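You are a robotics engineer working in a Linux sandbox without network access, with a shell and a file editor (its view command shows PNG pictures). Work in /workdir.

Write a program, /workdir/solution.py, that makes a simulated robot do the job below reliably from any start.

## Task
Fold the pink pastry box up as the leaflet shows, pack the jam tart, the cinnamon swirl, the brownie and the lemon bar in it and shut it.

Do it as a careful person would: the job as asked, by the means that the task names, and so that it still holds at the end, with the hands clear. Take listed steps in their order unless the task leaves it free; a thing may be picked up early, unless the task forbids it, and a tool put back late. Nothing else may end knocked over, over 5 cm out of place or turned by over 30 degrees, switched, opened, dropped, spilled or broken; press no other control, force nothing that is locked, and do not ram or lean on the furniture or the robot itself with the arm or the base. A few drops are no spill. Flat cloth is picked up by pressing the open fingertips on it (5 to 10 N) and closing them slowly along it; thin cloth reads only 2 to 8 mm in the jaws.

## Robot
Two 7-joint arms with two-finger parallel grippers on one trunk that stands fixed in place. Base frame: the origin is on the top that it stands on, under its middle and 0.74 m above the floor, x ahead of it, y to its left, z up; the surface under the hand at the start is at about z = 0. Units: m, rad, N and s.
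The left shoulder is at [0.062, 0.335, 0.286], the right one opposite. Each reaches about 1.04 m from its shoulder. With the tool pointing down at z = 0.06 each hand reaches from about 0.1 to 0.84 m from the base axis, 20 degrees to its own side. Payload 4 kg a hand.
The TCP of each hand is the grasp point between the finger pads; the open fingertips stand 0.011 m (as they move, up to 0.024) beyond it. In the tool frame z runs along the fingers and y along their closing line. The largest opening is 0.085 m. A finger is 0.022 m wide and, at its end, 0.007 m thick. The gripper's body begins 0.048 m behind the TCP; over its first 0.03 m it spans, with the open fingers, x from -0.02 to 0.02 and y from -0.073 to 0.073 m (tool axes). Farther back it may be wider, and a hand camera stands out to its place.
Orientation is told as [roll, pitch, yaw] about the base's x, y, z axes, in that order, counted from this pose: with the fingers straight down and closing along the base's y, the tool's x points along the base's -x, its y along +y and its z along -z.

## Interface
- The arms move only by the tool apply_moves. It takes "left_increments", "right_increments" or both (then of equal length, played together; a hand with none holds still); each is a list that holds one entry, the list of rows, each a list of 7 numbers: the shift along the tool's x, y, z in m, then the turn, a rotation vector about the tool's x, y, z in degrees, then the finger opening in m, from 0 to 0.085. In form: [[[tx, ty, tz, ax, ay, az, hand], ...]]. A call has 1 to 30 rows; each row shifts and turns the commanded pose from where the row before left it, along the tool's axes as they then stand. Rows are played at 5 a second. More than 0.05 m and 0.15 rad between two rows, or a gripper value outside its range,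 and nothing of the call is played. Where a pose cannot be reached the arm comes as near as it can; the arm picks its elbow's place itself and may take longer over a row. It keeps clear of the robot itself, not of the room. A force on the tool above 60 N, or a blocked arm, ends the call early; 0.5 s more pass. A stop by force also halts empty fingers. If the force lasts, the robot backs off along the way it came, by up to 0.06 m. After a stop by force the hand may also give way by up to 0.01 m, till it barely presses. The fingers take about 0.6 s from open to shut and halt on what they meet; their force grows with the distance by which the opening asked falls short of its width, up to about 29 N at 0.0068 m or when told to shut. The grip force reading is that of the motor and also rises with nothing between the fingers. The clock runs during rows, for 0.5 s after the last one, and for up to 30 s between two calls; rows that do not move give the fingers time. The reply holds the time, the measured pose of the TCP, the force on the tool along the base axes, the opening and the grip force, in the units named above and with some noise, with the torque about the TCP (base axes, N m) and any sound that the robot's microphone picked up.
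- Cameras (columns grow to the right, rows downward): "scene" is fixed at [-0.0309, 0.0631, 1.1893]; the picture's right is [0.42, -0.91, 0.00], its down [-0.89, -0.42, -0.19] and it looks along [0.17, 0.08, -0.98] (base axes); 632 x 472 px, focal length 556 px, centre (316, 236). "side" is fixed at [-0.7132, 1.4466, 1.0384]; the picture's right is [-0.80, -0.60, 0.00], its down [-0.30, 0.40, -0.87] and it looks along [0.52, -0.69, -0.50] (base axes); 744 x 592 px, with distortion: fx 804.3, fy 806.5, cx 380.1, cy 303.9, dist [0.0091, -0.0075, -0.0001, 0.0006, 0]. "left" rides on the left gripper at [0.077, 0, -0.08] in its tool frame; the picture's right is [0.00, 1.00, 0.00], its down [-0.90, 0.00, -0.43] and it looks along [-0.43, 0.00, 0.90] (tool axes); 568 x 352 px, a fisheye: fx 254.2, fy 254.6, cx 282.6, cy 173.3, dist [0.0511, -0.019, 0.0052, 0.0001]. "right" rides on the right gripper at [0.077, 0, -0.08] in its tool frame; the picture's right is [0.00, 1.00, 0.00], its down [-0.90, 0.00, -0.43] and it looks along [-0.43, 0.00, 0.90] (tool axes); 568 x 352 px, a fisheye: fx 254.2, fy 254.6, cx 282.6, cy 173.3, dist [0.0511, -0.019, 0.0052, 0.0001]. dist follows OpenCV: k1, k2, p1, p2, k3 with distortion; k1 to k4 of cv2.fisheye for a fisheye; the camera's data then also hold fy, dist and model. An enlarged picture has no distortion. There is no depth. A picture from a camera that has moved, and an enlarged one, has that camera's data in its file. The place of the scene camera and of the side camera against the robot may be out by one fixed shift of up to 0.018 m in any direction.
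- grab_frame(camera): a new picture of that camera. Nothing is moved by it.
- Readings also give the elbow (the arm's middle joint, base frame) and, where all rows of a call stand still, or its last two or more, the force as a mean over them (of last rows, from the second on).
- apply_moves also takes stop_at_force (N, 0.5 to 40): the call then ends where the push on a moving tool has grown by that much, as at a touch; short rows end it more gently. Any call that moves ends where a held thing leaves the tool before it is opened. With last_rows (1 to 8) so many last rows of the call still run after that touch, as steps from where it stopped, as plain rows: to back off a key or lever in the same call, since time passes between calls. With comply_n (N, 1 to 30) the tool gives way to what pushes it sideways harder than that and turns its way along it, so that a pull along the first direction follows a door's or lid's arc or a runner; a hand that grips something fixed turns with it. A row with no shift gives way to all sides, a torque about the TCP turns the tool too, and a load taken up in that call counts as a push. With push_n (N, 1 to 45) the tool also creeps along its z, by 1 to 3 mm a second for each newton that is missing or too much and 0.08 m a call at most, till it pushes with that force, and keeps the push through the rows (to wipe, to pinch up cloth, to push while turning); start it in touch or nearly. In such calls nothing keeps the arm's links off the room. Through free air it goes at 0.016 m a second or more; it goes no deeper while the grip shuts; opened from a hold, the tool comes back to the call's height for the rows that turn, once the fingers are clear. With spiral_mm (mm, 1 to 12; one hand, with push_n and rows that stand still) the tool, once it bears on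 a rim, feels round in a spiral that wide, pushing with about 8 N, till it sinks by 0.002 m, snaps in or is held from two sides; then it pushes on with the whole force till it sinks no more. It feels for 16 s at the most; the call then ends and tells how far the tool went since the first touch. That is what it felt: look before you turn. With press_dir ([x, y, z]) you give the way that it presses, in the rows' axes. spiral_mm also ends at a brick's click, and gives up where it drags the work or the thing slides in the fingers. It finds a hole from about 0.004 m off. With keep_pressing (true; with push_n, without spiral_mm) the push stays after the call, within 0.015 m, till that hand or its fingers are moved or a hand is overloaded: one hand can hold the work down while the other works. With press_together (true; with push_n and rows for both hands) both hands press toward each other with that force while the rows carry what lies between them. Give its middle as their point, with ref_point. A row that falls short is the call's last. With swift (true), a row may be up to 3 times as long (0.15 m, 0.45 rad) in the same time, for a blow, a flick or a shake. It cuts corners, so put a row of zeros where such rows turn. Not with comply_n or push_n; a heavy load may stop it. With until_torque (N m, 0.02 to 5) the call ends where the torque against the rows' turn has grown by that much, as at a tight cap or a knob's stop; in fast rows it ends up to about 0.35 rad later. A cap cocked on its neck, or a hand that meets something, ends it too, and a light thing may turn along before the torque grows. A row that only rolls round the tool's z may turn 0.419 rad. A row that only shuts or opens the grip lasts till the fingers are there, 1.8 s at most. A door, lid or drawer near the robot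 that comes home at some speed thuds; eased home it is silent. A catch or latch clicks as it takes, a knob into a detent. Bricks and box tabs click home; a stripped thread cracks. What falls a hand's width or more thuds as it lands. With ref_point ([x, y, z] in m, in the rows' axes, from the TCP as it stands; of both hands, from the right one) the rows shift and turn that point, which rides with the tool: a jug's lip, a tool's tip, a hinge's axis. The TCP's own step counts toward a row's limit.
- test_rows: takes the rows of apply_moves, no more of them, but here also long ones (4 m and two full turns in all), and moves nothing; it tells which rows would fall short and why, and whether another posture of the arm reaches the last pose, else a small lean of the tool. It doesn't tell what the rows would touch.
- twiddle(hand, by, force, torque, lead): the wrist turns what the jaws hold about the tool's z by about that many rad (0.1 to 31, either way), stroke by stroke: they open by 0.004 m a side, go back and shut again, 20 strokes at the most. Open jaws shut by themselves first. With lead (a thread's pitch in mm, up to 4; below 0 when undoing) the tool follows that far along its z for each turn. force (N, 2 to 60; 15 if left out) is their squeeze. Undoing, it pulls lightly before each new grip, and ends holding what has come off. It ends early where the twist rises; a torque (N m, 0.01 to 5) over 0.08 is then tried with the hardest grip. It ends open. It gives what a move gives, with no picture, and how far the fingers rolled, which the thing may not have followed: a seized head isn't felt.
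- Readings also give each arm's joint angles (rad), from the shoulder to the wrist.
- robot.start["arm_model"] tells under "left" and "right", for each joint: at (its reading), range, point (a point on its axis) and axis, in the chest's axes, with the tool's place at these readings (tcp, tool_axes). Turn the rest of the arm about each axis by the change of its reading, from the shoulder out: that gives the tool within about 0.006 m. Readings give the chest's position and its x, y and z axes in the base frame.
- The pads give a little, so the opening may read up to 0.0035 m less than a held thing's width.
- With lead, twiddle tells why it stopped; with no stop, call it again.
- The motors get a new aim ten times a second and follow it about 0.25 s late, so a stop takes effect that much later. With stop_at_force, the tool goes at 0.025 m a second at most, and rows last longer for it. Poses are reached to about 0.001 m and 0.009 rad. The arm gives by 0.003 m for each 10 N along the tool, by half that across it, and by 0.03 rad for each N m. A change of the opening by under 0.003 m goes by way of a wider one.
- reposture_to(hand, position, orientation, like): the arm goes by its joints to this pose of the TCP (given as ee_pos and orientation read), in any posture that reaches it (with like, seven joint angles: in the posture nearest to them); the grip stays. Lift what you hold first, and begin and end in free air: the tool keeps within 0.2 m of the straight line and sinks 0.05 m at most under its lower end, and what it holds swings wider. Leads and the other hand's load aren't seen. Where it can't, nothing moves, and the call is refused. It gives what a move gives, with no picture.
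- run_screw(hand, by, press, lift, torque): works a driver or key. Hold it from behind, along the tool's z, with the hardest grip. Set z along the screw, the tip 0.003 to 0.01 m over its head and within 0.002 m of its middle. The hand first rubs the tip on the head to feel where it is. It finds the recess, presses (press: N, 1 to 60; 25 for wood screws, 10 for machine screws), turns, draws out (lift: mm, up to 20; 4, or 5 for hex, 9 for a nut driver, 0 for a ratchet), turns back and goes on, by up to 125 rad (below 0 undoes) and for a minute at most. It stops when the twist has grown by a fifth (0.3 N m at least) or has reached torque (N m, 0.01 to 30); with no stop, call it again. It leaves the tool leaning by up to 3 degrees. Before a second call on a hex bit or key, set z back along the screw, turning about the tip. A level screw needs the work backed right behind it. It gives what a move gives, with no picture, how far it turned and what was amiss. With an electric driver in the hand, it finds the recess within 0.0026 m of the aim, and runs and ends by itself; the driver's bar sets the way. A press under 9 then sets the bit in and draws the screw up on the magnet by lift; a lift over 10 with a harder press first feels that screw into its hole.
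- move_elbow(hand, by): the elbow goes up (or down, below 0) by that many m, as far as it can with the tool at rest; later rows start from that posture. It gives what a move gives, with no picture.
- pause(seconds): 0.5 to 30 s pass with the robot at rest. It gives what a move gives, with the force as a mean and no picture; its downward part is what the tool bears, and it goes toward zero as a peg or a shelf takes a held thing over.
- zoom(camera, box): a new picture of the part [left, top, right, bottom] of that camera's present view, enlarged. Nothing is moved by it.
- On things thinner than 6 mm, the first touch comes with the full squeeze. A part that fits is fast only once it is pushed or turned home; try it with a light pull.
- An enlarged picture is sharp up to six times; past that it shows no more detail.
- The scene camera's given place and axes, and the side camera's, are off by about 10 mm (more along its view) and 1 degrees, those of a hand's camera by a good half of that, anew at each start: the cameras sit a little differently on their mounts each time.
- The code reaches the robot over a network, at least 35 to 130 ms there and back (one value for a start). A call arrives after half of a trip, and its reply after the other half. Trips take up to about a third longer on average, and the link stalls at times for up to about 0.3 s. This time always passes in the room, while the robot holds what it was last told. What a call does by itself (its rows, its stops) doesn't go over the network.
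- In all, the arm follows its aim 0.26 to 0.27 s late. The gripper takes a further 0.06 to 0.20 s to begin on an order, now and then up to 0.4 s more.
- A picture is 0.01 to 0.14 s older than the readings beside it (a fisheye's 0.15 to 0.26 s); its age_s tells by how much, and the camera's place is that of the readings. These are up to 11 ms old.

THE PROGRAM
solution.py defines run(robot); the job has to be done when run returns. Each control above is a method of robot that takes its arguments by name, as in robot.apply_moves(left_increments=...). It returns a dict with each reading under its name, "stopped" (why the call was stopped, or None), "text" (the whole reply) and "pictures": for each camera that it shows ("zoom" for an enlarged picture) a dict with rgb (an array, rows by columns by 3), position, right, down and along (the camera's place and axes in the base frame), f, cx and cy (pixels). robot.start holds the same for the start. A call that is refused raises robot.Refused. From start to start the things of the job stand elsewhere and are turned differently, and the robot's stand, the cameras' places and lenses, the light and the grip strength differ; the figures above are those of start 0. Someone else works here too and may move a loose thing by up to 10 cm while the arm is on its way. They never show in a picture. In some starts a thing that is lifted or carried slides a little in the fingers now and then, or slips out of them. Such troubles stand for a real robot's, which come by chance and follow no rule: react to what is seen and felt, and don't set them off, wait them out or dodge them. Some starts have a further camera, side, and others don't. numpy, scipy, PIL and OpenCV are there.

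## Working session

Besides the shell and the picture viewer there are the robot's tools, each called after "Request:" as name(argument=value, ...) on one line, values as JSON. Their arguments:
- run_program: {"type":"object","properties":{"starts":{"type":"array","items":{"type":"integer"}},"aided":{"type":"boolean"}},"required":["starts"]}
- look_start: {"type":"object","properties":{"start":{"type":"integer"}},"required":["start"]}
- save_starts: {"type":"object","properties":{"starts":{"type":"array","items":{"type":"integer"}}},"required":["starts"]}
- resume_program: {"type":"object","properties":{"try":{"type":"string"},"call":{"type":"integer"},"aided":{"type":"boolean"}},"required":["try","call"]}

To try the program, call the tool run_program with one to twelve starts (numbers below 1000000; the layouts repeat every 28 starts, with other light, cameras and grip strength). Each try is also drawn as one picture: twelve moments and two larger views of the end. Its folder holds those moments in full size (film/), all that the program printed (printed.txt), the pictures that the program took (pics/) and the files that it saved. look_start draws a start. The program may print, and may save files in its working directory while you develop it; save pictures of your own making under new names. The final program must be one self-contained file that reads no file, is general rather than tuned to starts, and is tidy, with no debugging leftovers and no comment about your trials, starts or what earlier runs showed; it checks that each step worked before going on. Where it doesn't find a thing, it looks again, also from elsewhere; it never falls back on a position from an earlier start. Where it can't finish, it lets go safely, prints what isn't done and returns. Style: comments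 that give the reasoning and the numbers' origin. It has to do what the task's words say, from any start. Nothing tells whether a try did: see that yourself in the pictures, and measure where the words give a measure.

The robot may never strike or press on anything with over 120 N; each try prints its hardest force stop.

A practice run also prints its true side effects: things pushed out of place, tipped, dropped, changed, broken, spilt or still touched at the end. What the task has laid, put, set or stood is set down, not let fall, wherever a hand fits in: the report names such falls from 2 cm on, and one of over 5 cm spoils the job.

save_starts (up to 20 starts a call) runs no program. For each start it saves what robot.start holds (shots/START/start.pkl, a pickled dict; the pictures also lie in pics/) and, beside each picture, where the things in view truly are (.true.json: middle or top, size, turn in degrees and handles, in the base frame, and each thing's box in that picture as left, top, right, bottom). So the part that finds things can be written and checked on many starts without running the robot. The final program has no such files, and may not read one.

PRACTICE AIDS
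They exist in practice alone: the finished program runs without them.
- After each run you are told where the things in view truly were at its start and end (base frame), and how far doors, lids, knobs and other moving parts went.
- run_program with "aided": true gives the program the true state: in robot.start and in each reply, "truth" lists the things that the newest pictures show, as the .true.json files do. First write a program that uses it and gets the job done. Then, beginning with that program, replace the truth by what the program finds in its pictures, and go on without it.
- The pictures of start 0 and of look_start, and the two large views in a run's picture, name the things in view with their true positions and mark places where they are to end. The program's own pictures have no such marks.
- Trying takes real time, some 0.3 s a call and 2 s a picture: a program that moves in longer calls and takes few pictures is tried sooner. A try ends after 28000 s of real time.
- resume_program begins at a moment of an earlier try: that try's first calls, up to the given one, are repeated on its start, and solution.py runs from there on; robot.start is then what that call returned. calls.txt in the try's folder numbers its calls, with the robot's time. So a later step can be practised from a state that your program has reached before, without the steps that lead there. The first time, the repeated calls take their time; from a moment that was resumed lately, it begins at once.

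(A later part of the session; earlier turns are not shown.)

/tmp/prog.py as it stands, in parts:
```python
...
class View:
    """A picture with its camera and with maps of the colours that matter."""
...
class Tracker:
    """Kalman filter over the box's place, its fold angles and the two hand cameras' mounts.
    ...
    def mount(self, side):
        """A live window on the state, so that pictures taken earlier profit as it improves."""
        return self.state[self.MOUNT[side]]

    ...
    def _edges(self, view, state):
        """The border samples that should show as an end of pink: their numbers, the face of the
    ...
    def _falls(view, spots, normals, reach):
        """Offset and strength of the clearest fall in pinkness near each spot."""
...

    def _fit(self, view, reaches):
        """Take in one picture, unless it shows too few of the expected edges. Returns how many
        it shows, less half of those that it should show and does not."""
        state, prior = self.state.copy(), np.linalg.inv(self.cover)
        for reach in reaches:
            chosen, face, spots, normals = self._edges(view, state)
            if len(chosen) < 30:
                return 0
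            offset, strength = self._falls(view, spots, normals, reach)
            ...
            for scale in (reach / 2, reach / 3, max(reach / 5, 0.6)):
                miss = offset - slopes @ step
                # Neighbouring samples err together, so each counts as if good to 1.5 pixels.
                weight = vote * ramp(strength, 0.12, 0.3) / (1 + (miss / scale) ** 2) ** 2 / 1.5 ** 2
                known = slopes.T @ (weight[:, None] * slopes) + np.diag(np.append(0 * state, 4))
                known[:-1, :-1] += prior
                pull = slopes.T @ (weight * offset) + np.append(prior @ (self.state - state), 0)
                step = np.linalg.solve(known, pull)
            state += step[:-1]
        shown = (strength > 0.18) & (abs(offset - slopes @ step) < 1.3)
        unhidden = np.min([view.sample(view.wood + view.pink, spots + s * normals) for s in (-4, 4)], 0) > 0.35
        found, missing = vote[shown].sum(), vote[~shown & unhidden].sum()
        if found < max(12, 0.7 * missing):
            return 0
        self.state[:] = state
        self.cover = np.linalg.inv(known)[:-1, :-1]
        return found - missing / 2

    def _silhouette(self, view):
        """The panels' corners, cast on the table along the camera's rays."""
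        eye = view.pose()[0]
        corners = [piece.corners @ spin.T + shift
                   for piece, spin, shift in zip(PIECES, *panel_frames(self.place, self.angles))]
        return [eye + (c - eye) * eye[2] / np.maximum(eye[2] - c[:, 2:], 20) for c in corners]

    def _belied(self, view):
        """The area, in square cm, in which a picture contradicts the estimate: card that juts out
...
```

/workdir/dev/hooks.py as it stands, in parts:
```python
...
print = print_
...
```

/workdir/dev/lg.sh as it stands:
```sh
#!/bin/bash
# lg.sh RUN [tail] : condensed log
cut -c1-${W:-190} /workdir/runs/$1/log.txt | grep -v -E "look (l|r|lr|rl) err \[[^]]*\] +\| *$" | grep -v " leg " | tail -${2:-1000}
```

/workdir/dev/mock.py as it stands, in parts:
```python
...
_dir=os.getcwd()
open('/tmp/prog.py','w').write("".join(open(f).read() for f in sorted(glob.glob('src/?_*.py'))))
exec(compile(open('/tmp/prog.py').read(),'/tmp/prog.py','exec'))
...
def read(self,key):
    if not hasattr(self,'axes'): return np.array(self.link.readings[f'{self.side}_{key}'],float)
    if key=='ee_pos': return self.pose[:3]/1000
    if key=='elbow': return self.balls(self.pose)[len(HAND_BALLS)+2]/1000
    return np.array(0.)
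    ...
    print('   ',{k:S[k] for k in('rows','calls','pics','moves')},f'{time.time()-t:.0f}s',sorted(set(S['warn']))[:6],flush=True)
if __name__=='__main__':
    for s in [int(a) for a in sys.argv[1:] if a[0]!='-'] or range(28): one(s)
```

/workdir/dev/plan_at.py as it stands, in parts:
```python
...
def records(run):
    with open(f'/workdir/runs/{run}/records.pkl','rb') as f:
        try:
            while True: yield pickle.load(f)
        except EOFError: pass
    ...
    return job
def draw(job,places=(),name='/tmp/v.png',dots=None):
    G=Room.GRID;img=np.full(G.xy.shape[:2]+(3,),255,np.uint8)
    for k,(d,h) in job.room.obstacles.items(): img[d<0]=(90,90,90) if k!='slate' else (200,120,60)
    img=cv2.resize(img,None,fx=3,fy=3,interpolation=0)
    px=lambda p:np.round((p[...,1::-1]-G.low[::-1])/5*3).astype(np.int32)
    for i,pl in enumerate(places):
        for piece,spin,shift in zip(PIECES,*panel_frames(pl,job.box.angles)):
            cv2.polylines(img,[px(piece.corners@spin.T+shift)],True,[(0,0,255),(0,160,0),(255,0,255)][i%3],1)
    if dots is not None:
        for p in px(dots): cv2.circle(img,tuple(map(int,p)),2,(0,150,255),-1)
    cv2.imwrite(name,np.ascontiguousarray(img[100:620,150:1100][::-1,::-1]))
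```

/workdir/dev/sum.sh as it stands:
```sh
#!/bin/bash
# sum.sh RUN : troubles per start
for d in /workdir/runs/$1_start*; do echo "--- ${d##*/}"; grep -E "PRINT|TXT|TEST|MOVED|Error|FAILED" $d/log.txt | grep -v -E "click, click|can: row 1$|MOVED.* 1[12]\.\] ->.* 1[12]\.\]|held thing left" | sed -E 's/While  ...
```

Request:
run_program(starts=[34,37,38,43,55,42], aided=true)

```text
start 34: the program ran to its end; ended at 1452 s after 628 calls; force stops 0; side effects: none; picture: runs/054_start34/film.png
truly, at the start (base frame, m): pink pastry box middle [0.214, -0.008, 0.001], turned -92.0 degrees; jam tart middle [0.354, -0.252, 0.018], turned 130.0 degrees; pink pastry box inside top [0.215, -0.008, 0.002], turned -92.0 degrees; cinnamon swirl middle [0.297, -0.191, 0.019], turned 170.0 degrees; brownie middle [0.28, -0.311, 0.018], turned 138.0 degrees; lemon bar middle [0.226, -0.249, 0.018], turned 50.0 degrees; pink pastry box lid flap middle [0.485, -0.02, 0.001], turned to 0.0 degrees (shut 90.0, open 0.0); pink pastry box right lid wing middle [0.398, -0.114, 0.001], turned to -0.0 degrees (shut 90.0, open 0.0); pink pastry box lid middle [0.399, -0.016, 0.001], turned to 0.0 degrees (shut 90.0, open 0.0); pink pastry box left lid wing middle [0.406, 0.082, 0.001], turned to 0.0 degrees (shut 90.0, open 0.0); pink pastry box back wall middle [0.308, -0.012, 0.001], turned to 0.0 degrees (shut 90.0, open 0.0); pink pastry box right back ear middle [0.303, -0.12, 0.001], turned to -0.0 degrees (shut 90.0, open 0.0); serving slate middle [0.29, -0.251, 0.005], turned 130.0 degrees; pink pastry box left back ear middle [0.312, 0.096, 0.001], turned to 0.0 degrees (shut 90.0, open 0.0)
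truly, at the end (base frame, m): pink pastry box middle [0.233, 0.009, 0.001], turned -121.0 degrees; jam tart middle [0.362, -0.279, 0.017], turned 125.0 degrees; pink pastry box inside top [0.234, 0.008, 0.002], turned -121.0 degrees; cinnamon swirl middle [0.272, 0.013, 0.011], turned -31.0 degrees; brownie middle [0.245, 0.051, 0.011], turned 44.0 degrees; lemon bar middle [0.213, 0.003, 0.011], turned 44.0 degrees; pink pastry box wall top middle [0.177, 0.042, 0.055], turned to 88.2 degrees (shut 90.0, open 0.0); pink pastry box right side middle [0.191, -0.061, 0.028], turned to 89.6 degrees (shut 90.0, open 0.0); pink pastry box right lid wing middle [0.347, -0.151, 0.048], turned to 89.0 degrees (shut 90.0, open 0.0); pink pastry box right front ear middle [0.151, -0.002, 0.028], turned to 89.6 degrees (shut 90.0, open 0.0); pink pastry box right back ear middle [0.264, -0.072, 0.028], turned to 82.7 degrees (shut 90.0, open 0.0); pink pastry box inner wall middle [0.18, 0.041, 0.029], turned to 91.0 degrees (shut 90.0, open 0.0); pink pastry box front wall middle [0.175, 0.043, 0.028], turned to 89.5 degrees (shut 90.0, open 0.0); serving slate middle [0.293, -0.273, 0.004], turned 127.0 degrees; pink pastry box lid flap middle [0.444, -0.118, 0.065], turned to 68.7 degrees (shut 90.0, open 0.0); pink pastry box left front ear middle [0.204, 0.086, 0.028], turned to 89.6 degrees (shut 90.0, open 0.0)
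truly, parts that move: pink pastry box lid flap turns from 90 (shut) to 0 (open) degrees: 0 at the start, -3.4 to 118.1 on the way, 68.7 at the end; pink pastry box right lid wing turns from 90 (shut) to 0 (open) degrees: -0 at the start, -0 to 150.2 on the way, 89 at the end; pink pastry box lid turns from 90 (shut) to 0 (open) degrees: 0 at the start, -0.2 to 13.6 on the way, 2.2 at the end; pink pastry box left lid wing turns from 90 (shut) to 0 (open) degrees: 0 at the start, 0 to 150.9 on the way, 89.3 at the end; pink pastry box back wall turns from 90 (shut) to 0 (open) degrees: 0 at the start, -0.4 to 86.1 on the way, 11.7 at the end; pink pastry box right back ear turns from 90 (shut) to 0 (open) degrees: -0 at the start, -12 to 140.9 on the way, 82.7 at the end; pink pastry box left back ear turns from 90 (shut) to 0 (open) degrees: 0 at the start, -13.9 to 138.4 on the way, 80.7 at the end; pink pastry box right side turns from 90 (shut) to 0 (open) degrees: -0.1 at the start, -0.1 to 143.7 on the way, 89.6 at the end

start 37: the program ran to its end; ended at 1588 s after 694 calls; force stops 0; side effects: none; picture: runs/054_start37/film.png
truly, at the start (base frame, m): pink pastry box middle [0.163, 0.117, 0.001], turned -107.0 degrees; jam tart middle [0.219, -0.152, 0.017], turned 82.0 degrees; pink pastry box inside top [0.164, 0.117, 0.002], turned -107.0 degrees; cinnamon swirl middle [0.227, -0.068, 0.019], turned 122.0 degrees; brownie middle [0.127, -0.137, 0.018], turned 90.0 degrees; lemon bar middle [0.136, -0.055, 0.019], turned 2.0 degrees; pink pastry box lid flap middle [0.422, 0.038, 0.001], turned to -0.0 degrees (shut 90.0, open 0.0); pink pastry box left lid wing middle [0.372, 0.156, 0.001], turned to 0.0 degrees (shut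 90.0, open 0.0); pink pastry box lid middle [0.34, 0.063, 0.001], turned to 0.0 degrees (shut 90.0, open 0.0); pink pastry box left back ear middle [0.284, 0.193, 0.001], turned to 0.0 degrees (shut 90.0, open 0.0); pink pastry box right lid wing middle [0.314, -0.032, 0.001], turned to -0.0 degrees (shut 90.0, open 0.0); pink pastry box back wall middle [0.253, 0.09, 0.001], turned to 0.0 degrees (shut 90.0, open 0.0); pink pastry box right back ear middle [0.221, -0.013, 0.001], turned to 0.0 degrees (shut 90.0, open 0.0); pink pastry box left side middle [0.195, 0.221, 0.001], turned to -0.0 degrees (shut 90.0, open 0.0); serving slate middle [0.178, -0.104, 0.005], turned 82.0 degrees; pink pastry box right side middle [0.131, 0.014, 0.001], turned to -0.1 degrees (shut 90.0, open 0.0)
truly, at the end (base frame, m): pink pastry box middle [0.384, -0.085, 0.001], turned -9.0 degrees; jam tart middle [0.425, -0.06, 0.011], turned -64.0 degrees; pink pastry box inside top [0.384, -0.084, 0.002], turned -9.0 degrees; cinnamon swirl middle [0.367, -0.051, 0.011], turned -148.0 degrees; lemon bar middle [0.398, -0.102, 0.011], turned -24.0 degrees; pink pastry box wall top middle [0.374, -0.149, 0.055], turned to 89.6 degrees (shut 90.0, open 0.0); pink pastry box lid flap middle [0.375, -0.143, 0.031], turned to 87.3 degrees (shut 90.0, open 0.0); pink pastry box front wall middle [0.373, -0.152, 0.028], turned to 89.5 degrees (shut 90.0, open 0.0); pink pastry box inner wall middle [0.374, -0.147, 0.028], turned to 89.6 degrees (shut 90.0, open 0.0); pink pastry box lid middle [0.385, -0.08, 0.055], turned to 92.6 degrees (shut 90.0, open 0.0); pink pastry box right front ear middle [0.425, -0.157, 0.028], turned to 89.6 degrees (shut 90.0, open 0.0); pink pastry box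 left lid wing middle [0.308, -0.071, 0.034], turned to 89.6 degrees (shut 90.0, open 0.0); pink pastry box left side middle [0.304, -0.072, 0.028], turned to 89.4 degrees (shut 90.0, open 0.0); pink pastry box left back ear middle [0.343, -0.013, 0.028], turned to 89.5 degrees (shut 90.0, open 0.0); pink pastry box right lid wing middle [0.461, -0.095, 0.034], turned to 89.7 degrees (shut 90.0, open 0.0); pink pastry box right side middle [0.464, -0.098, 0.028], turned to 89.4 degrees (shut 90.0, open 0.0)
truly, parts that move: pink pastry box lid flap turns from 90 (shut) to 0 (open) degrees: -0 at the start, -1.8 to 116.5 on the way, 87.3 at the end; pink pastry box left lid wing turns from 90 (shut) to 0 (open) degrees: 0 at the start, 0 to 152.7 on the way, 89.6 at the end; pink pastry box lid turns from 90 (shut) to 0 (open) degrees: 0 at the start, -0.7 to 92.6 on the way, 92.6 at the end; pink pastry box left back ear turns from 90 (shut) to 0 (open) degrees: 0 at the start, -13.9 to 140.6 on the way, 89.5 at the end; pink pastry box right lid wing turns from 90 (shut) to 0 (open) degrees: -0 at the start, -0.1 to 151.5 on the way, 89.7 at the end; pink pastry box back wall turns from 90 (shut) to 0 (open) degrees: 0 at the start, -0.3 to 90.5 on the way, 87.8 at the end; pink pastry box right back ear turns from 90 (shut) to 0 (open) degrees: 0 at the start, -17.7 to 143.7 on the way, 89.5 at the end; pink pastry box left side turns from 90 (shut) to 0 (open) degrees: -0 at the start, -0 to 144.6 on the way, 89.4 at the end

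start 38: the program ran to its end; ended at 1430 s after 623 calls; force stops 0; side effects: none; picture: runs/054_start38/film.png
truly, at the start (base frame, m): pink pastry box middle [0.136, 0.159, 0.001], turned -127.0 degrees; jam tart middle [0.176, -0.207, 0.017], turned 88.0 degrees; pink pastry box inside top [0.137, 0.159, 0.002], turned -127.0 degrees; cinnamon swirl middle [0.175, -0.123, 0.017], turned 128.0 degrees; brownie middle [0.082, -0.201, 0.017], turned 96.0 degrees; lemon bar middle [0.084, -0.118, 0.017], turned 8.0 degrees; pink pastry box lid flap middle [0.352, -0.004, 0.001], turned to 0.0 degrees (shut 90.0, open 0.0); pink pastry box lid middle [0.283, 0.048, 0.001], turned to 0.0 degrees (shut 90.0, open 0.0); pink pastry box left lid wing middle [0.345, 0.125, 0.001], turned to 0.0 degrees (shut 90.0, open 0.0); pink pastry box right lid wing middle [0.227, -0.032, 0.001], turned to 0.0 degrees (shut 90.0, open 0.0); pink pastry box back wall middle [0.211, 0.103, 0.001], turned to -0.0 degrees (shut 90.0, open 0.0); pink pastry box left back ear middle [0.275, 0.189, 0.001], turned to 0.0 degrees (shut 90.0, open 0.0); pink pastry box right back ear middle [0.146, 0.017, 0.001], turned to 0.0 degrees (shut 90.0, open 0.0); serving slate middle [0.13, -0.163, 0.004], turned 88.0 degrees; pink pastry box left side middle [0.201, 0.246, 0.001], turned to -0.0 degrees (shut 90.0, open 0.0); pink pastry box right side middle [0.071, 0.073, 0.001], turned to -0.0 degrees (shut 90.0, open 0.0)
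truly, at the end (base frame, m): pink pastry box middle [0.376, 0.047, 0.001], turned -176.0 degrees; jam tart middle [0.344, 0.017, 0.011], turned 36.0 degrees; pink pastry box inside top [0.376, 0.046, 0.002], turned -176.0 degrees; cinnamon swirl middle [0.401, 0.018, 0.011], turned -123.0 degrees; brownie middle [0.419, 0.064, 0.011], turned -10.0 degrees; lemon bar middle [0.359, 0.063, 0.011], turned -11.0 degrees; pink pastry box wall top middle [0.371, 0.112, 0.055], turned to 89.0 degrees (shut 90.0, open 0.0); pink pastry box front wall middle [0.371, 0.114, 0.028], turned to 89.5 degrees (shut 90.0, open 0.0); pink pastry box lid flap middle [0.371, 0.106, 0.03], turned to 86.8 degrees (shut 90.0, open 0.0); pink pastry box inner wall middle [0.371, 0.109, 0.028], turned to 90.2 degrees (shut 90.0, open 0.0); pink pastry box right front ear middle [0.319, 0.108, 0.028], turned to 89.6 degrees (shut 90.0, open 0.0); pink pastry box left front ear middle [0.423, 0.116, 0.028], turned to 89.6 degrees (shut 90.0, open 0.0); pink pastry box lid middle [0.376, 0.042, 0.054], turned to 93.1 degrees (shut 90.0, open 0.0); pink pastry box right lid wing middle [0.298, 0.039, 0.033], turned to 89.1 degrees (shut 90.0, open 0.0); pink pastry box right side middle [0.295, 0.041, 0.028], turned to 89.5 degrees (shut 90.0, open 0.0); pink pastry box right back ear middle [0.328, -0.021, 0.028], turned to 89.5 degrees (shut 90.0, open 0.0)
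truly, parts that move: pink pastry box lid flap turns from 90 (shut) to 0 (open) degrees: 0 at the start, -2.8 to 115.3 on the way, 86.8 at the end; pink pastry box lid turns from 90 (shut) to 0 (open) degrees: 0 at the start, -0.2 to 93.3 on the way, 93.1 at the end; pink pastry box left lid wing turns from 90 (shut) to 0 (open) degrees: 0 at the start, 0 to 150.7 on the way, 88.5 at the end; pink pastry box right lid wing turns from 90 (shut) to 0 (open) degrees: 0 at the start, 0 to 151.1 on the way, 89.1 at the end; pink pastry box back wall turns from 90 (shut) to 0 (open) degrees: -0 at the start, -0.2 to 90.5 on the way, 87.8 at the end; pink pastry box left back ear turns from 90 (shut) to 0 (open) degrees: 0 at the start, -14.3 to 140 on the way, 89.5 at the end; pink pastry box right back ear turns from 90 (shut) to 0 (open) degrees: 0 at the start, -12 to 138.8 on the way, 89.5 at the end; pink pastry box left side turns from 90 (shut) to 0 (open) degrees: -0 at the start, -0 to 144.8 on the way, 89.2 at the end

start 43: the program ran to its end; ended at 1313 s after 580 calls; force stops 0; side effects: none; picture: runs/054_start43/film.png
truly, at the start (base frame, m): pink pastry box middle [0.195, 0.016, 0.001], turned -108.0 degrees; jam tart middle [0.317, -0.301, 0.017], turned 68.0 degrees; pink pastry box inside top [0.196, 0.016, 0.002], turned -108.0 degrees; cinnamon swirl middle [0.346, -0.222, 0.019], turned 108.0 degrees; brownie middle [0.231, -0.264, 0.018], turned 76.0 degrees; lemon bar middle [0.261, -0.186, 0.018], turned -12.0 degrees; pink pastry box lid flap middle [0.453, -0.066, 0.001], turned to 0.0 degrees (shut 90.0, open 0.0); pink pastry box lid middle [0.371, -0.04, 0.001], turned to 0.0 degrees (shut 90.0, open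 0.0); pink pastry box right lid wing middle [0.345, -0.134, 0.001], turned to 0.0 degrees (shut 90.0, open 0.0); pink pastry box left lid wing middle [0.404, 0.053, 0.001], turned to 0.0 degrees (shut 90.0, open 0.0); pink pastry box back wall middle [0.285, -0.012, 0.001], turned to 0.0 degrees (shut 90.0, open 0.0); pink pastry box right back ear middle [0.252, -0.115, 0.001], turned to -0.0 degrees (shut 90.0, open 0.0); serving slate middle [0.289, -0.244, 0.005], turned 68.0 degrees; pink pastry box left back ear middle [0.317, 0.091, 0.001], turned to 0.0 degrees (shut 90.0, open 0.0); pink pastry box right side middle [0.162, -0.087, 0.001], turned to -0.1 degrees (shut 90.0, open 0.0); pink pastry box left side middle [0.228, 0.119, 0.001], turned to 0.0 degrees (shut 90.0, open 0.0)
truly, at the end (base frame, m): pink pastry box middle [0.2, 0.098, 0.001], turned -103.0 degrees; jam tart middle [0.221, 0.054, 0.011], turned 67.0 degrees; pink pastry box inside top [0.202, 0.097, 0.002], turned -103.0 degrees; cinnamon swirl middle [0.238, 0.112, 0.011], turned 105.0 degrees; brownie middle [0.199, 0.144, 0.011], turned 61.0 degrees; lemon bar middle [0.183, 0.085, 0.011], turned -118.0 degrees; pink pastry box wall top middle [0.137, 0.112, 0.055], turned to 88.5 degrees (shut 90.0, open 0.0); pink pastry box lid middle [0.206, 0.096, 0.055], turned to 92.5 degrees (shut 90.0, open 0.0); pink pastry box lid flap middle [0.143, 0.11, 0.031], turned to 87.3 degrees (shut 90.0, open 0.0); pink pastry box front wall middle [0.135, 0.112, 0.028], turned to 89.5 degrees (shut 90.0, open 0.0); pink pastry box inner wall middle [0.14, 0.111, 0.029], turned to 90.7 degrees (shut 90.0, open 0.0); pink pastry box right front ear middle [0.126, 0.061, 0.028], turned to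 89.6 degrees (shut 90.0, open 0.0); pink pastry box left front ear middle [0.148, 0.163, 0.028], turned to 89.6 degrees (shut 90.0, open 0.0); pink pastry box left lid wing middle [0.22, 0.173, 0.034], turned to 88.7 degrees (shut 90.0, open 0.0); pink pastry box left side middle [0.218, 0.177, 0.028], turned to 89.4 degrees (shut 90.0, open 0.0); pink pastry box left back ear middle [0.275, 0.135, 0.028], turned to 89.5 degrees (shut 90.0, open 0.0)
truly, parts that move: pink pastry box lid flap turns from 90 (shut) to 0 (open) degrees: 0 at the start, -1.5 to 119.9 on the way, 87.3 at the end; pink pastry box lid turns from 90 (shut) to 0 (open) degrees: 0 at the start, -0.6 to 92.5 on the way, 92.5 at the end; pink pastry box right lid wing turns from 90 (shut) to 0 (open) degrees: 0 at the start, -0.4 to 149.9 on the way, 88.2 at the end; pink pastry box left lid wing turns from 90 (shut) to 0 (open) degrees: 0 at the start, 0 to 150.6 on the way, 88.7 at the end; pink pastry box back wall turns from 90 (shut) to 0 (open) degrees: 0 at the start, -0.1 to 90.5 on the way, 87.8 at the end; pink pastry box right back ear turns from 90 (shut) to 0 (open) degrees: -0 at the start, -13 to 141.5 on the way, 89.5 at the end; pink pastry box left back ear turns from 90 (shut) to 0 (open) degrees: 0 at the start, -18.8 to 139.4 on the way, 89.5 at the end; pink pastry box right side turns from 90 (shut) to 0 (open) degrees: -0.1 at the start, -0.1 to 144.2 on the way, 89.4 at the end

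start 55: the program ran to its end; ended at 1344 s after 584 calls; force stops 0; side effects: none; picture: runs/054_start55/film.png
truly, at the start (base frame, m): pink pastry box middle [0.17, 0.166, 0.001], turned -131.0 degrees; jam tart middle [0.098, -0.208, 0.017], turned 82.0 degrees; pink pastry box inside top [0.171, 0.165, 0.002], turned -131.0 degrees; cinnamon swirl middle [0.106, -0.125, 0.017], turned 122.0 degrees; brownie middle [0.006, -0.193, 0.017], turned 90.0 degrees; lemon bar middle [0.015, -0.111, 0.017], turned 2.0 degrees; pink pastry box lid flap middle [0.375, -0.012, 0.001], turned to 0.0 degrees (shut 90.0, open 0.0); pink pastry box lid middle [0.31, 0.045, 0.001], turned to 0.0 degrees (shut 90.0, open 0.0); pink pastry box right lid wing middle [0.248, -0.032, 0.001], turned to 0.0 degrees (shut 90.0, open 0.0); pink pastry box left lid wing middle [0.377, 0.117, 0.001], turned to 0.0 degrees (shut 90.0, open 0.0); pink pastry box back wall middle [0.241, 0.104, 0.001], turned to -0.0 degrees (shut 90.0, open 0.0); pink pastry box right back ear middle [0.17, 0.023, 0.001], turned to 0.0 degrees (shut 90.0, open 0.0); pink pastry box left back ear middle [0.311, 0.186, 0.001], turned to 0.0 degrees (shut 90.0, open 0.0); pink pastry box right side middle [0.099, 0.084, 0.001], turned to -0.0 degrees (shut 90.0, open 0.0); pink pastry box left side middle [0.241, 0.247, 0.001], turned to -0.0 degrees (shut 90.0, open 0.0); serving slate middle [0.057, -0.16, 0.004], turned 82.0 degrees
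truly, at the end (base frame, m): pink pastry box middle [0.388, -0.019, 0.001], turned 180.0 degrees; jam tart middle [0.351, -0.049, 0.011], turned 85.0 degrees; cinnamon swirl middle [0.411, -0.05, 0.011], turned -138.0 degrees; brownie middle [0.436, -0.008, 0.011], turned -15.0 degrees; lemon bar middle [0.373, -0.004, 0.011], turned -15.0 degrees; pink pastry box wall top middle [0.389, 0.047, 0.055], turned to 88.2 degrees (shut 90.0, open 0.0); pink pastry box lid flap middle [0.389, 0.04, 0.032], turned to 87.7 degrees (shut 90.0, open 0.0); pink pastry box front wall middle [0.389, 0.049, 0.028], turned to 89.5 degrees (shut 90.0, open 0.0); pink pastry box lid middle [0.388, -0.024, 0.055], turned to 92.1 degrees (shut 90.0, open 0.0); pink pastry box inner wall middle [0.389, 0.044, 0.029], turned to 91.0 degrees (shut 90.0, open 0.0); pink pastry box right front ear middle [0.337, 0.047, 0.028], turned to 89.6 degrees (shut 90.0, open 0.0); pink pastry box left front ear middle [0.441, 0.046, 0.028], turned to 89.6 degrees (shut 90.0, open 0.0); pink pastry box right lid wing middle [0.311, -0.02, 0.035], turned to 89.5 degrees (shut 90.0, open 0.0); pink pastry box right side middle [0.307, -0.018, 0.028], turned to 89.5 degrees (shut 90.0, open 0.0); pink pastry box right back ear middle [0.336, -0.083, 0.028], turned to 89.5 degrees (shut 90.0, open 0.0); pink pastry box back wall middle [0.388, -0.087, 0.028], turned to 87.8 degrees (shut 90.0, open 0.0)
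truly, parts that move: pink pastry box lid flap turns from 90 (shut) to 0 (open) degrees: 0 at the start, -2.1 to 119.6 on the way, 87.7 at the end; pink pastry box lid turns from 90 (shut) to 0 (open) degrees: 0 at the start, -0.6 to 92.4 on the way, 92.1 at the end; pink pastry box right lid wing turns from 90 (shut) to 0 (open) degrees: 0 at the start, 0 to 151.8 on the way, 89.5 at the end; pink pastry box left lid wing turns from 90 (shut) to 0 (open) degrees: 0 at the start, 0 to 149.3 on the way, 88.1 at the end; pink pastry box back wall turns from 90 (shut) to 0 (open) degrees: -0 at the start, -0.1 to 90.5 on the way, 87.8 at the end; pink pastry box right back ear turns from 90 (shut) to 0 (open) degrees: 0 at the start, -8.9 to 145 on the way, 89.5 at the end; pink pastry box left back ear turns from 90 (shut) to 0 (open) degrees: 0 at the start, -11.9 to 141.7 on the way, 89.5 at the end; pink pastry box right side turns from 90 (shut) to 0 (open) degrees: -0 at the start, -0 to 142.2 on the way, 89.5 at the end

start 42: the program ran to its end; ended at 1358 s after 586 calls; force stops 0; side effects: none; picture: runs/054_start42/film.png
truly, at the start (base frame, m): pink pastry box middle [0.289, 0.087, 0.001], turned -66.0 degrees; jam tart middle [0.233, -0.218, 0.017], turned 79.0 degrees; pink pastry box inside top [0.29, 0.087, 0.002], turned -66.0 degrees; cinnamon swirl middle [0.245, -0.135, 0.017], turned 119.0 degrees; brownie middle [0.141, -0.199, 0.017], turned 87.0 degrees; lemon bar middle [0.155, -0.117, 0.017], turned -1.0 degrees; pink pastry box right lid wing middle [0.501, 0.074, 0.001], turned to 0.0 degrees (shut 90.0, open 0.0); pink pastry box right back ear middle [0.418, 0.026, 0.001], turned to 0.0 degrees (shut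 90.0, open 0.0); pink pastry box lid middle [0.457, 0.162, 0.001], turned to 0.0 degrees (shut 90.0, open 0.0); pink pastry box lid flap middle [0.536, 0.197, 0.001], turned to 0.0 degrees (shut 90.0, open 0.0); pink pastry box back wall middle [0.375, 0.125, 0.001], turned to -0.0 degrees (shut 90.0, open 0.0); pink pastry box right side middle [0.333, -0.012, 0.001], turned to -0.0 degrees (shut 90.0, open 0.0); pink pastry box left lid wing middle [0.421, 0.253, 0.001], turned to 0.0 degrees (shut 90.0, open 0.0); pink pastry box left back ear middle [0.33, 0.223, 0.001], turned to 0.0 degrees (shut 90.0, open 0.0); pink pastry box right front ear middle [0.247, -0.05, 0.001], turned to -0.0 degrees (shut 90.0, open 0.0)
truly, at the end (base frame, m): pink pastry box middle [0.402, 0.051, 0.001], turned -176.0 degrees; jam tart middle [0.369, 0.019, 0.011], turned -54.0 degrees; pink pastry box inside top [0.402, 0.05, 0.002], turned -176.0 degrees; cinnamon swirl middle [0.432, 0.018, 0.011], turned -10.0 degrees; brownie middle [0.445, 0.067, 0.011], turned -11.0 degrees; lemon bar middle [0.389, 0.065, 0.011], turned 169.0 degrees; pink pastry box wall top middle [0.397, 0.116, 0.055], turned to 89.6 degrees (shut 90.0, open 0.0); pink pastry box front wall middle [0.397, 0.118, 0.028], turned to 89.5 degrees (shut 90.0, open 0.0); pink pastry box inner wall middle [0.398, 0.113, 0.028], turned to 89.6 degrees (shut 90.0, open 0.0); pink pastry box lid flap middle [0.398, 0.11, 0.026], turned to 86.9 degrees (shut 90.0, open 0.0); pink pastry box right front ear middle [0.346, 0.112, 0.028], turned to 89.6 degrees (shut 90.0, open 0.0); pink pastry box left front ear middle [0.449, 0.119, 0.028], turned to 89.6 degrees (shut 90.0, open 0.0); pink pastry box lid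 middle [0.402, 0.047, 0.052], turned to 93.3 degrees (shut 90.0, open 0.0); pink pastry box right lid wing middle [0.324, 0.043, 0.031], turned to 88.1 degrees (shut 90.0, open 0.0); pink pastry box left lid wing middle [0.48, 0.055, 0.031], turned to 88.1 degrees (shut 90.0, open 0.0); pink pastry box right side middle [0.321, 0.045, 0.028], turned to 89.5 degrees (shut 90.0, open 0.0)
truly, parts that move: pink pastry box right lid wing turns from 90 (shut) to 0 (open) degrees: 0 at the start, 0 to 149.1 on the way, 88.1 at the end; pink pastry box right back ear turns from 90 (shut) to 0 (open) degrees: 0 at the start, -11 to 141 on the way, 89.6 at the end; pink pastry box lid turns from 90 (shut) to 0 (open) degrees: 0 at the start, -0.8 to 93.3 on the way, 93.3 at the end; pink pastry box lid flap turns from 90 (shut) to 0 (open) degrees: 0 at the start, -1.3 to 117.2 on the way, 86.9 at the end; pink pastry box back wall turns from 90 (shut) to 0 (open) degrees: -0 at the start, -0.2 to 90.5 on the way, 89.5 at the end; pink pastry box right side turns from 90 (shut) to 0 (open) degrees: -0 at the start, -0 to 143.2 on the way, 89.5 at the end; pink pastry box left lid wing turns from 90 (shut) to 0 (open) degrees: 0 at the start, 0 to 146.4 on the way, 88.1 at the end; pink pastry box left back ear turns from 90 (shut) to 0 (open) degrees: 0 at the start, -12.8 to 140.5 on the way, 89.6 at the end
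```

```bash
cd /workdir; dev/sum.sh 054; dev/lg.sh 054_start34 | sed -n '/== pack/,$p' | cut -c1-170 | tail -50
```

```text
--- 054_start34
[86 #32] PRINT free the blank: the slate still lies on the blank.
[1291 #558]   look r FAILED bel [12] 
[1291 #558] PRINT pack the pastries: the box is not as it was.
[1345 #580]   look r FAILED bel [20] 
[1345 #580] PRINT pack the pastries: the box is not as it was.
[1400 #605]   look r FAILED bel [12] 
[1400 #605] PRINT pack the pastries: the box is not as it was.
[1447 #624]   look l FAILED 
[1447 #624] PRINT pack the pastries: the box is not as it was.
[1450 #626] PRINT Not done pack the pastries; get under t
--- 054_start37
[391 #154]    MOVED pastry box leaflet [345. 589. 133.] -> [338. 597. 133.] -82.0 0
[780 #320]   look lr FAILED 
[780 #320] PRINT get hold of the lid: the box is not as it was.
[980 #417] PRINT fold the lid's wings: the left wing stands at only 2 degrees.
[1405 #607] PRINT pack the pastries: the jam tart is not where it was.
[1436 #623]   look l FAILED bel [43] 
[1436 #623] PRINT pack the pastries: the box is not as it was.
[1584 #692] PRINT The box is folded, packed and shut.
--- 054_start38
[971 #409]   look r FAILED 
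[971 #409] PRINT fold the lid's wings: the box is not as it was.
[1253 #537]   look l FAILED 
[1253 #537] PRINT pack the pastries: the box is not as it was.
[1426 #621] PRINT The box is folded, packed and shut.
--- 054_start42
[1108 #475]    TXT heard: thud
[1108 #475] PRINT pack the pastries: the pastry has slipped out of the left hand.
[1354 #584] PRINT The box is folded, packed and shut.
--- 054_start43
[52 #19]    MOVED jam tart [ 317. -301.   17.] -> [ 313. -309.   17.] 67.0 0
[52 #19]    MOVED cinnamon swirl [ 346. -222.   19.] -> [ 342. -230.   17.] 107.0 0
[52 #19]    MOVED brownie [ 231. -264.   18.] -> [ 227. -271.   17.] 75.0 0
[52 #19]    MOVED lemon bar [ 261. -186.   18.] -> [ 257. -194.   17.] -13.0 0
[52 #19]    MOVED serving slate [ 289. -244.    5.] -> [ 285. -252.    4.] 67.0 0
[58 #24]    MOVED jam tart [ 312. -311.   17.] -> [ 307. -318.   17.] 66.0 0
[58 #24]    MOVED cinnamon swirl [ 341. -231.   17.] -> [ 336. -239.   17.] 107.0 0
[58 #24]    MOVED lemon bar [ 257. -195.   17.] -> [ 252. -202.   17.] -14.0 0
[58 #24]    MOVED serving slate [ 284. -253.    4.] -> [ 279. -261.    4.] 67.0 0
[1309 #578] PRINT The box is folded, packed and shut.
--- 054_start55
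[348 #138]    TXT left hand out of reach, approached as far as the arm can: row 14 (row 14: the arm would meet the robot's body; short by 0.027 m and 
[348 #138] PRINT fold in the front ears: the left arm fell short.
[1340 #582] PRINT The box is folded, packed and shut.
[1151 #493] == pack the pastries real 1661
[1151 #493] choose take [ 280.2 -330.    39.   132.    -7.    40. ] l [165.  -7.] hold None [ 233.3    6.7 -120.8] -> stay (0.0s)
[1161 #497]   locate brownie True err [ 0. -1.  0.] true [ 280. -332.  135.] 0.017 0
[1186 #510]   locate brownie True err [-0.4 -0.1  1. ] true [245.  50.  44.] 0.011 0
[1186 #510] choose take [ 230.  -268.    39.8  228.     0.    34. ] l [-15.   0.] hold None [ 231.9    7.8 -120.8] -> stay (0.0s)
[1197 #513]   locate lemon bar True err [-1. -1.  1.] true [ 229. -267.   47.] 0.017 0
[1222 #526]   locate lemon bar True err [-1.6 -2.8  1. ] true [213.   3.  44.] 0.011 0
[1222 #526] choose take [ 304.  -224.    37.6    0.     0.    50. ] l [280.   0.] hold None [ 231.9    8.3 -120.9] -> stay (0.0s)
[1235 #530]   locate cinnamon swirl True err [-1. -1.  0.] true [ 303. -213.  167.] 0.017 0
[1262 #546]   locate cinnamon swirl True err [ 0.1 -2.1  0. ] true [272.  13. -31.] 0.011 0
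[1262 #546] choose take [ 360.  -276.    37.5   80.     0.    51. ] r [43.  0.] hold None [ 232.1    7.8 -120.8] -> stay (0.0s)
[1265 #548]   locate jam tart True err [1. 1. 0.] true [ 357. -276.  127.] 0.017 0
[1291 #558]   look r FAILED bel [12] err [ 1.5 -0.1  0.2]  | 
[1291 #558] PRINT While trying to pack the pastries: the box is not as it was.
[1318 #569]   INSPECT r err [-0.1 -1.3  0.4] | T=88 Rbe=83 Lbe=81 B=12 L=2 Fl=69 | 
[1323 #571]   locate jam tart True err [ 1.3 -0.3  0. ] true [ 358. -277.  127.] 0.017 0
[1323 #571]   locate jam tart True err [1.3 0.7 0. ] true [ 358. -277.  127.] 0.017 0
[1323 #571] choose take [ 359.3 -276.3   37.5   80.     0.    51. ] r [43.  0.] hold None [ 232.     9.8 -120.6] -> stay (0.0s)
[1329 #573]   locate jam tart True err [ 1.3 -0.3  0. ] true [ 358. -277.  127.] 0.017 0
[1345 #580]   look r FAILED bel [20] err [-0.1 -1.3  0.4]  | 
[1345 #580] PRINT While trying to pack the pastries: the box is not as it was.
[1374 #594]   INSPECT r err [-0.3 -1.4  0.4] | T=88 Rbe=83 Lbe=81 B=12 L=2 Fl=69 | 
[1380 #596]   locate jam tart True err [0.  0.2 0. ] true [ 360. -278.  126.] 0.017 0
[1380 #596]   locate jam tart True err [1.  0.2 0. ] true [ 360. -278.  126.] 0.017 0
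[1380 #596] choose take [ 361.  -277.8   37.5   80.     0.    51. ] r [43.  0.] hold None [ 232.    10.  -120.6] -> stay (0.0s)
[1384 #598]   locate jam tart True err [1.  0.2 0. ] true [ 360. -278.  126.] 0.017 0
[1400 #605]   look r FAILED bel [12] err [-0.3 -1.4  0.4]  | 
[1400 #605] PRINT While trying to pack the pastries: the box is not as it was.
[1430 #619]   INSPECT r err [-0.4 -1.1  0.3] | T=88 Rbe=83 Lbe=81 B=12 L=2 Fl=69 | 
[1435 #621]   locate jam tart True err [1.2 1.4 0. ] true [ 362. -279.  125.] 0.017 0
[1435 #621]   locate jam tart True err [1.2 1.4 0. ] true [ 362. -279.  125.] 0.017 0
[1435 #621] choose take [ 363.2 -277.6   37.5   80.     0.    51. ] r [43.  0.] hold None [ 232.3    9.9 -120.7] -> [ 192.3   49.9 -120.7] (3.9s)
[1447 #624]   look l FAILED err [-0.4 -1.1  0.3]  | 
[1447 #624] PRINT While trying to pack the pastries: the box is not as it was.
[1450 #626] PRINT Not done: pack the pastries; get under the lid; shut the lid.
[1452 #628] END real 2064
[1452 #628] T=88 Rbe=83 Lbe=81 B=12 L=2 Fl=69 {'brownie': ([-42.0, -11.0, 11.0], 0), 'lemon bar': ([15.0, -14.0, 11.0], 0), 'cinnamon swirl': ([-24.0, 31.0, 11.0], 0), 'j
```

```bash
cd /workdir; cat > dev/looks.py <<'E'
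# looks.py RUN_startN:n ... : pictures with the estimated model drawn in, and the fit's numbers
exec(open('/workdir/dev/plan_at.py').read())
def load(run,n):
    rec=[r for r in records(run) if r['n']==n][0]
    box=Tracker();box.state[:]=rec['state'];box.cover=rec['cover'];box.loose=rec['loose']
    p=dict(rec['picture']);p['rgb']=cv2.imdecode(p['rgb'],1)
    return rec,box,View(p,rec['side'],box.mount(rec['side']),rec['laden'])
def overlay(v,box,text):
    img=np.ascontiguousarray(v.picture['rgb'][...,::-1])
    ch,face,spots,normals=box._edges(v,box.state)
    if len(ch):
        off,st=box._falls(v,spots,normals,4)
        for s,t in zip(spots,st): cv2.circle(img,tuple(np.round(s).astype(int).tolist()),1,(0,255,0) if t>0.18 else (255,0,0),-1)
    cv2.putText(img,text,(5,15),0,0.5,(0,255,255),1)
    return img,len(ch)
if __name__=='__main__':
    ims=[]
    for a in sys.argv[1:]:
        run,n=a.split(':');rec,box,v=load(run,int(n))
        img,k=overlay(v,box,a);ims.append(img)
        b=copy.deepcopy(box);v.mount=b.mount(v.side);e=b._fit(v,(7,4,2.5,2))
        print(a,'edges',k,'fit',round(e),'belied',round(b._belied(v)),'pose',rec['pose'],rec['caller'][-3:])
    while len(ims)%3: ims.append(0*ims[0])
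    cv2.imwrite('/tmp/v.png',np.vstack([np.hstack(ims[i:i+3]) for i in range(0,len(ims),3)]))
E
python3 dev/looks.py 054_start34:558 054_start34:580 054_start34:624 054_start37:319 054_start37:320 054_start37:623 054_start38:409 054_start38:537
```

```text
054_start34:558 edges 185 fit 14 belied 14 pose [239. -35. 151. 282.  -0.  47.] ['pack', 'place', 'look']
054_start34:580 edges 184 fit 65 belied 20 pose [240. -36. 151. 282.   0.  47.] ['pack', 'place', 'look']
054_start34:624 edges 211 fit 0 belied 0 pose [189. -60. 149. 149.   0.  30.] ['bring_box', 'carry', 'look']
054_start37:319 edges 167 fit 0 belied 0 pose [394. 237. 150. 272.  -0.   0.] ['attempt', 'fold', 'look']
054_start37:320 edges 273 fit 0 belied 0 pose [390.  84. 150. 361.  12.   0.] ['attempt', 'fold', 'look']
054_start37:623 edges 195 fit 47 belied 43 pose [329.  56. 149.   4.  -0.  47.] ['pack', 'place', 'look']
054_start38:409 edges 198 fit 0 belied 0 pose [298. 180. 150. 274.   0.  30.] ['bring_box', 'carry', 'look']
054_start38:537 edges 190 fit 0 belied 0 pose [320. 101. 151. 144.   0.  46.] ['pack', 'place', 'look']
```

View /tmp/v.png

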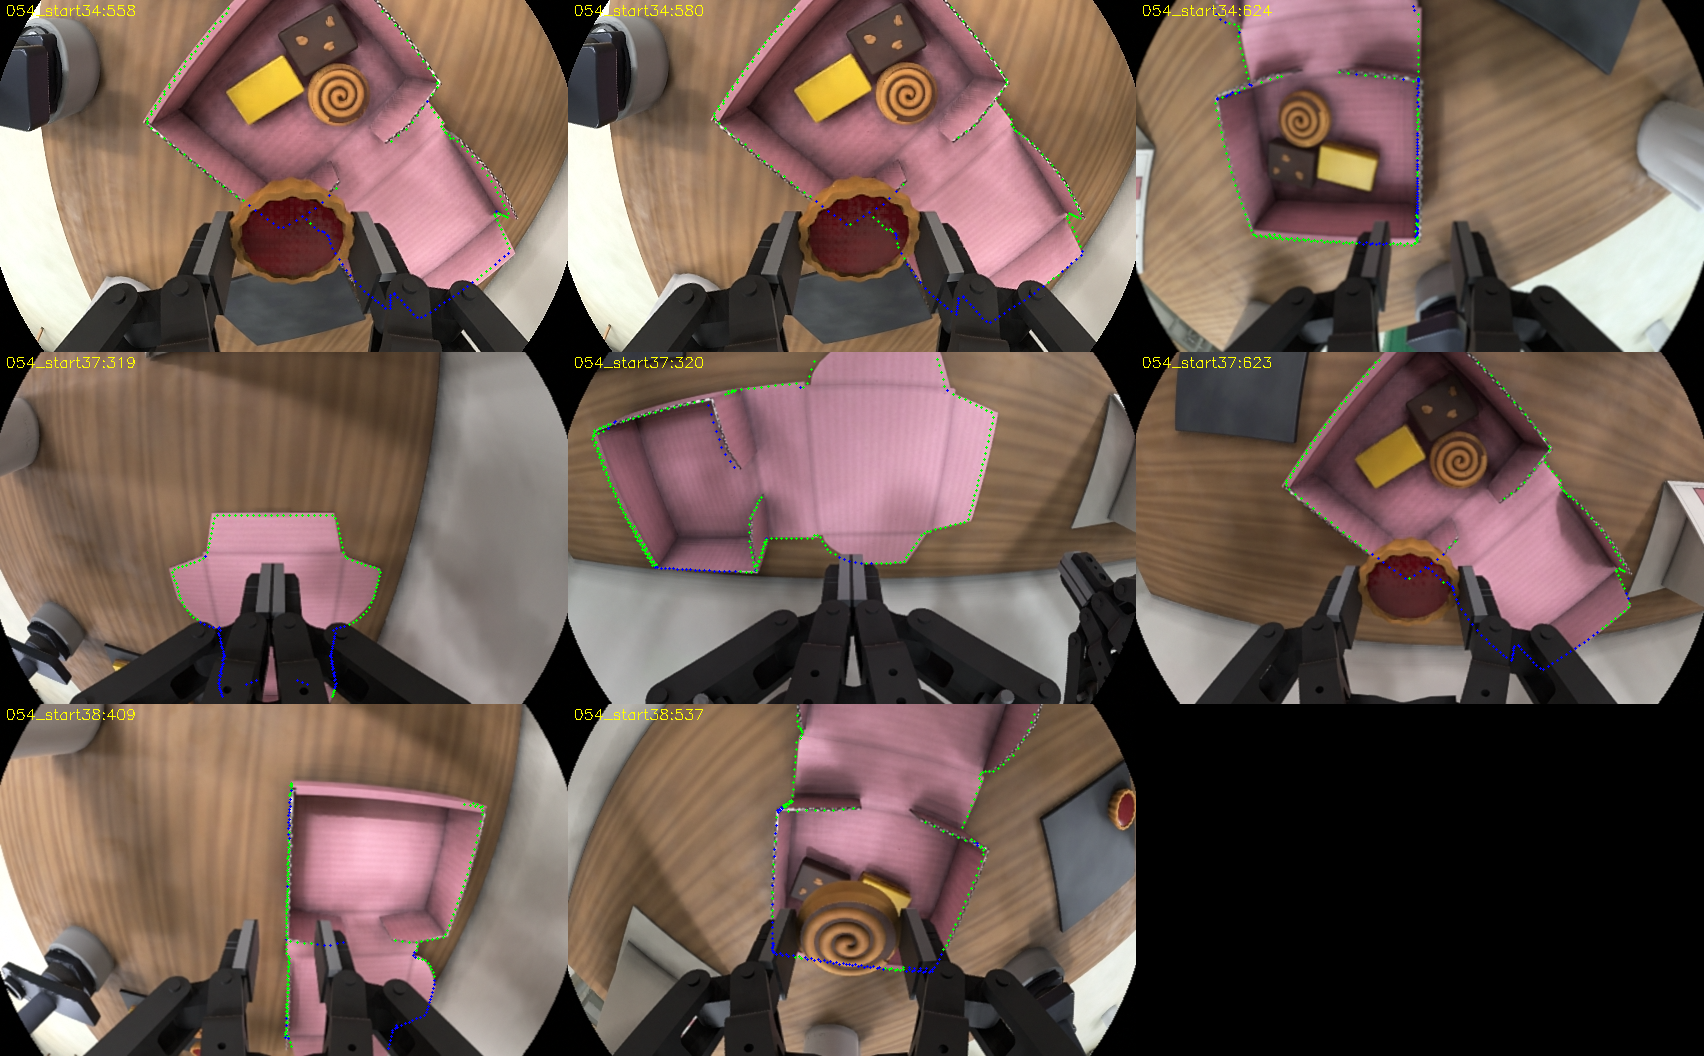

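```bash
cd /workdir; cat > /tmp/t.py <<'E'
__name__='x'
exec(open('dev/looks.py').read())
np.set_printoptions(precision=1)
src=open('/tmp/prog.py').read()
import textwrap
i=src.index('    def _fit(');j=src.index('    def _silhouette')
f=textwrap.dedent(src[i:j]).replace("        state += step[:-1]\n","        state += step[:-1]\n        print('   ',reach,len(chosen),'place',step[:3],'blur',step[-1:],'off',np.percentile(offset[strength>0.18],[10,30,50,70,90]),'res',np.percentile((offset-slopes@step)[strength>0.18],[10,30,50,70,90]))\n").replace("    if found < max","    print('   found',round(found),'missing',round(missing),'weak',round(vote[(strength<=0.18)&unhidden].sum()))\n    if found < max")
exec(f);Tracker._fit=_fit
for a in '054_start34:558 054_start34:624 054_start37:319 054_start37:320 054_start38:409 054_start38:537'.split():
    run,n=a.split(':');rec,box,v=load(run,int(n))
    print(a,'sd',np.sqrt(box.cover.diagonal())[:3],'mount',box.mount(v.side),np.sqrt(box.cover.diagonal())[box.MOUNT[v.side]], 'true',rec['truth'][0]-box.place)
    box._fit(v,(7,4,2.5,2))
E
python3 /tmp/t.py
```

```text
054_start34:558 sd [0.5 0.4 0.3] mount [-5.3  0.7 15.2  0.5 -0.1  0.3] [0.2 0.2 0.2 0.  0.  0. ] true [ 0.9  1.2 -0.2]
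    7 185 place [-0.4  0.6  0. ] blur [-0.1] off [-1.8  0.2  1.2  2.5  4.2] res [-1.1 -0.3  0.   0.7  1.6]
    4 184 place [ 0.1 -0.2  0. ] blur [0.1] off [-1.3 -0.5 -0.1  0.4  1.5] res [-1.6 -0.6  0.2  0.7  1.8]
    2.5 184 place [-0.  -0.2  0. ] blur [0.4] off [-1.5 -0.5  0.3  0.8  2. ] res [-2.1 -0.5  0.2  0.9  2.3]
    2 184 place [ 0. -0. -0.] blur [0.4] off [-1.4  0.2  0.6  1.5  2.4] res [-1.9 -0.2  0.3  1.3  2.1]
   found 43 missing 58 weak 16
054_start34:624 sd [0.8 0.5 0.3] mount [-1.7 -4.5  3.2 -0.5 -0.2  0. ] [0.2 0.2 0.1 0.  0.  0. ] true [ 0.7 -0.9 -0.3]
    7 211 place [-0.2 -1.5 -0.1] blur [-0.8] off [-3.5 -2.4 -1.2  0.5  2.1] res [-1.2 -0.7 -0.1  0.4  1.5]
    4 200 place [ 0.1  0.3 -0.1] blur [-0.6] off [-1.9 -1.4 -1.  -0.3  0.4] res [-1.4 -1.  -0.3  0.3  1.4]
    2.5 203 place [0.4 0.7 0. ] blur [-0.1] off [-2.1 -1.6 -1.1 -0.3  0.9] res [-2.9 -2.1 -0.8  0.2  2. ]
    2 210 place [0.1 0.3 0. ] blur [-0.1] off [-2.5 -2.  -0.9 -0.2  1.7] res [-2.6 -2.  -0.8  0.   2.1]
   found 24 missing 66 weak 9
054_start37:319 sd [0.5 0.4 0.2] mount [ 4.1 -2.9 -7.3  0.1 -0.1 -0.3] [0.3 0.3 0.2 0.  0.  0. ] true [-1.3  2.8  0.6]
    7 167 place [-0.1  0.8  0.3] blur [0.3] off [-2.5 -1.1  1.   2.1  2.4] res [-2.3 -0.8  0.   0.8  1.5]
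    4 167 place [ 0.1 -0.5 -0. ] blur [0.3] off [-1.9 -0.4  0.3  1.2  1.7] res [-2.3 -0.7  0.3  1.3  1.8]
    2.5 167 place [ 0.  -0.2 -0.1] blur [0.1] off [-2.  -0.4  0.6  1.6  2.2] res [-2.2 -0.8  0.7  1.7  2.2]
    2 167 place [-0.  -0.  -0.1] blur [0.1] off [-2.1 -0.6  0.8  2.   2.3] res [-2.2 -0.9  0.8  2.   2.3]
   found 23 missing 50 weak 1
054_start37:320 sd [0.5 0.4 0.2] mount [-0.   2.7 -8.  -0.5 -0.2 -0.5] [0.3 0.3 0.2 0.1 0.  0. ] true [-1.3  2.8  0.6]
    7 273 place [-0.5  1.2  0.1] blur [-0.2] off [-2.8 -1.6 -0.6  1.6  3.3] res [-2.  -0.7 -0.1  1.2  2.6]
    4 275 place [ 0.1 -1.   0. ] blur [-0.2] off [-2.2 -0.9 -0.2  1.1  2.4] res [-2.3 -1.1  0.   1.6  3.4]
    2.5 273 place [ 0.1 -0.2 -0.1] blur [-0.1] off [-2.4 -1.1 -0.1  1.1  3. ] res [-2.4 -1.2  0.   1.5  3.3]
    2 273 place [ 0.1  0.  -0. ] blur [-0.] off [-2.5 -1.2 -0.2  1.1  2.5] res [-2.4 -1.3 -0.2  1.2  2.5]
   found 60 missing 90 weak 19
054_start38:409 sd [0.4 0.6 0.2] mount [-1.1 -4.2 -7.1 -0.2  0.7  1. ] [0.3 0.2 0.2 0.  0.  0. ] true [ 1.   1.  -0.4]
    7 198 place [ 0.7  0.5 -0.1] blur [-0.6] off [-3.7 -3.1 -2.2 -0.8  1.1] res [-2.6 -1.9 -1.3  0.4  1.1]
    4 201 place [-0.4 -0.2  0. ] blur [-0.1] off [-2.8 -2.3 -1.7 -0.2  0.5] res [-3.2 -2.5 -1.8 -0.4  0.9]
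    2.5 199 place [-0.1 -0.1  0. ] blur [0.1] off [-3.  -2.9 -2.1 -0.5  0.8] res [-3.3 -3.2 -2.4 -0.8  0.8]
    2 198 place [-0. -0.  0.] blur [0.1] off [-2.5 -2.5 -2.  -0.3  0.9] res [-2.7 -2.6 -2.1 -0.5  0.8]
   found 31 missing 50 weak 8
054_start38:537 sd [0.4 0.4 0.2] mount [ 0.7  2.2  2.7  0.4  0.  -0.1] [0.2 0.2 0.1 0.  0.  0. ] true [ 1.7 -2.  -0.1]
    7 190 place [-0.5 -0.7 -0.1] blur [-0.3] off [-3.5 -2.2 -0.7  0.8  1.4] res [-2.4 -0.8 -0.1  0.5  1.8]
    4 185 place [-0.   0.2  0. ] blur [-0.2] off [-2.4 -1.2 -0.3  0.1  1.1] res [-2.6 -1.1 -0.2  0.4  1.4]
    2.5 187 place [0.1 0.2 0.1] blur [0.] off [-2.5 -1.3 -0.3  0.3  1.3] res [-2.9 -1.6 -0.4  0.4  1.3]
    2 189 place [0.1 0.1 0. ] blur [0.2] off [-2.5 -1.4 -0.5  0.4  1.3] res [-2.7 -1.8 -0.8  0.4  1.1]
   found 42 missing 71 weak 33
```

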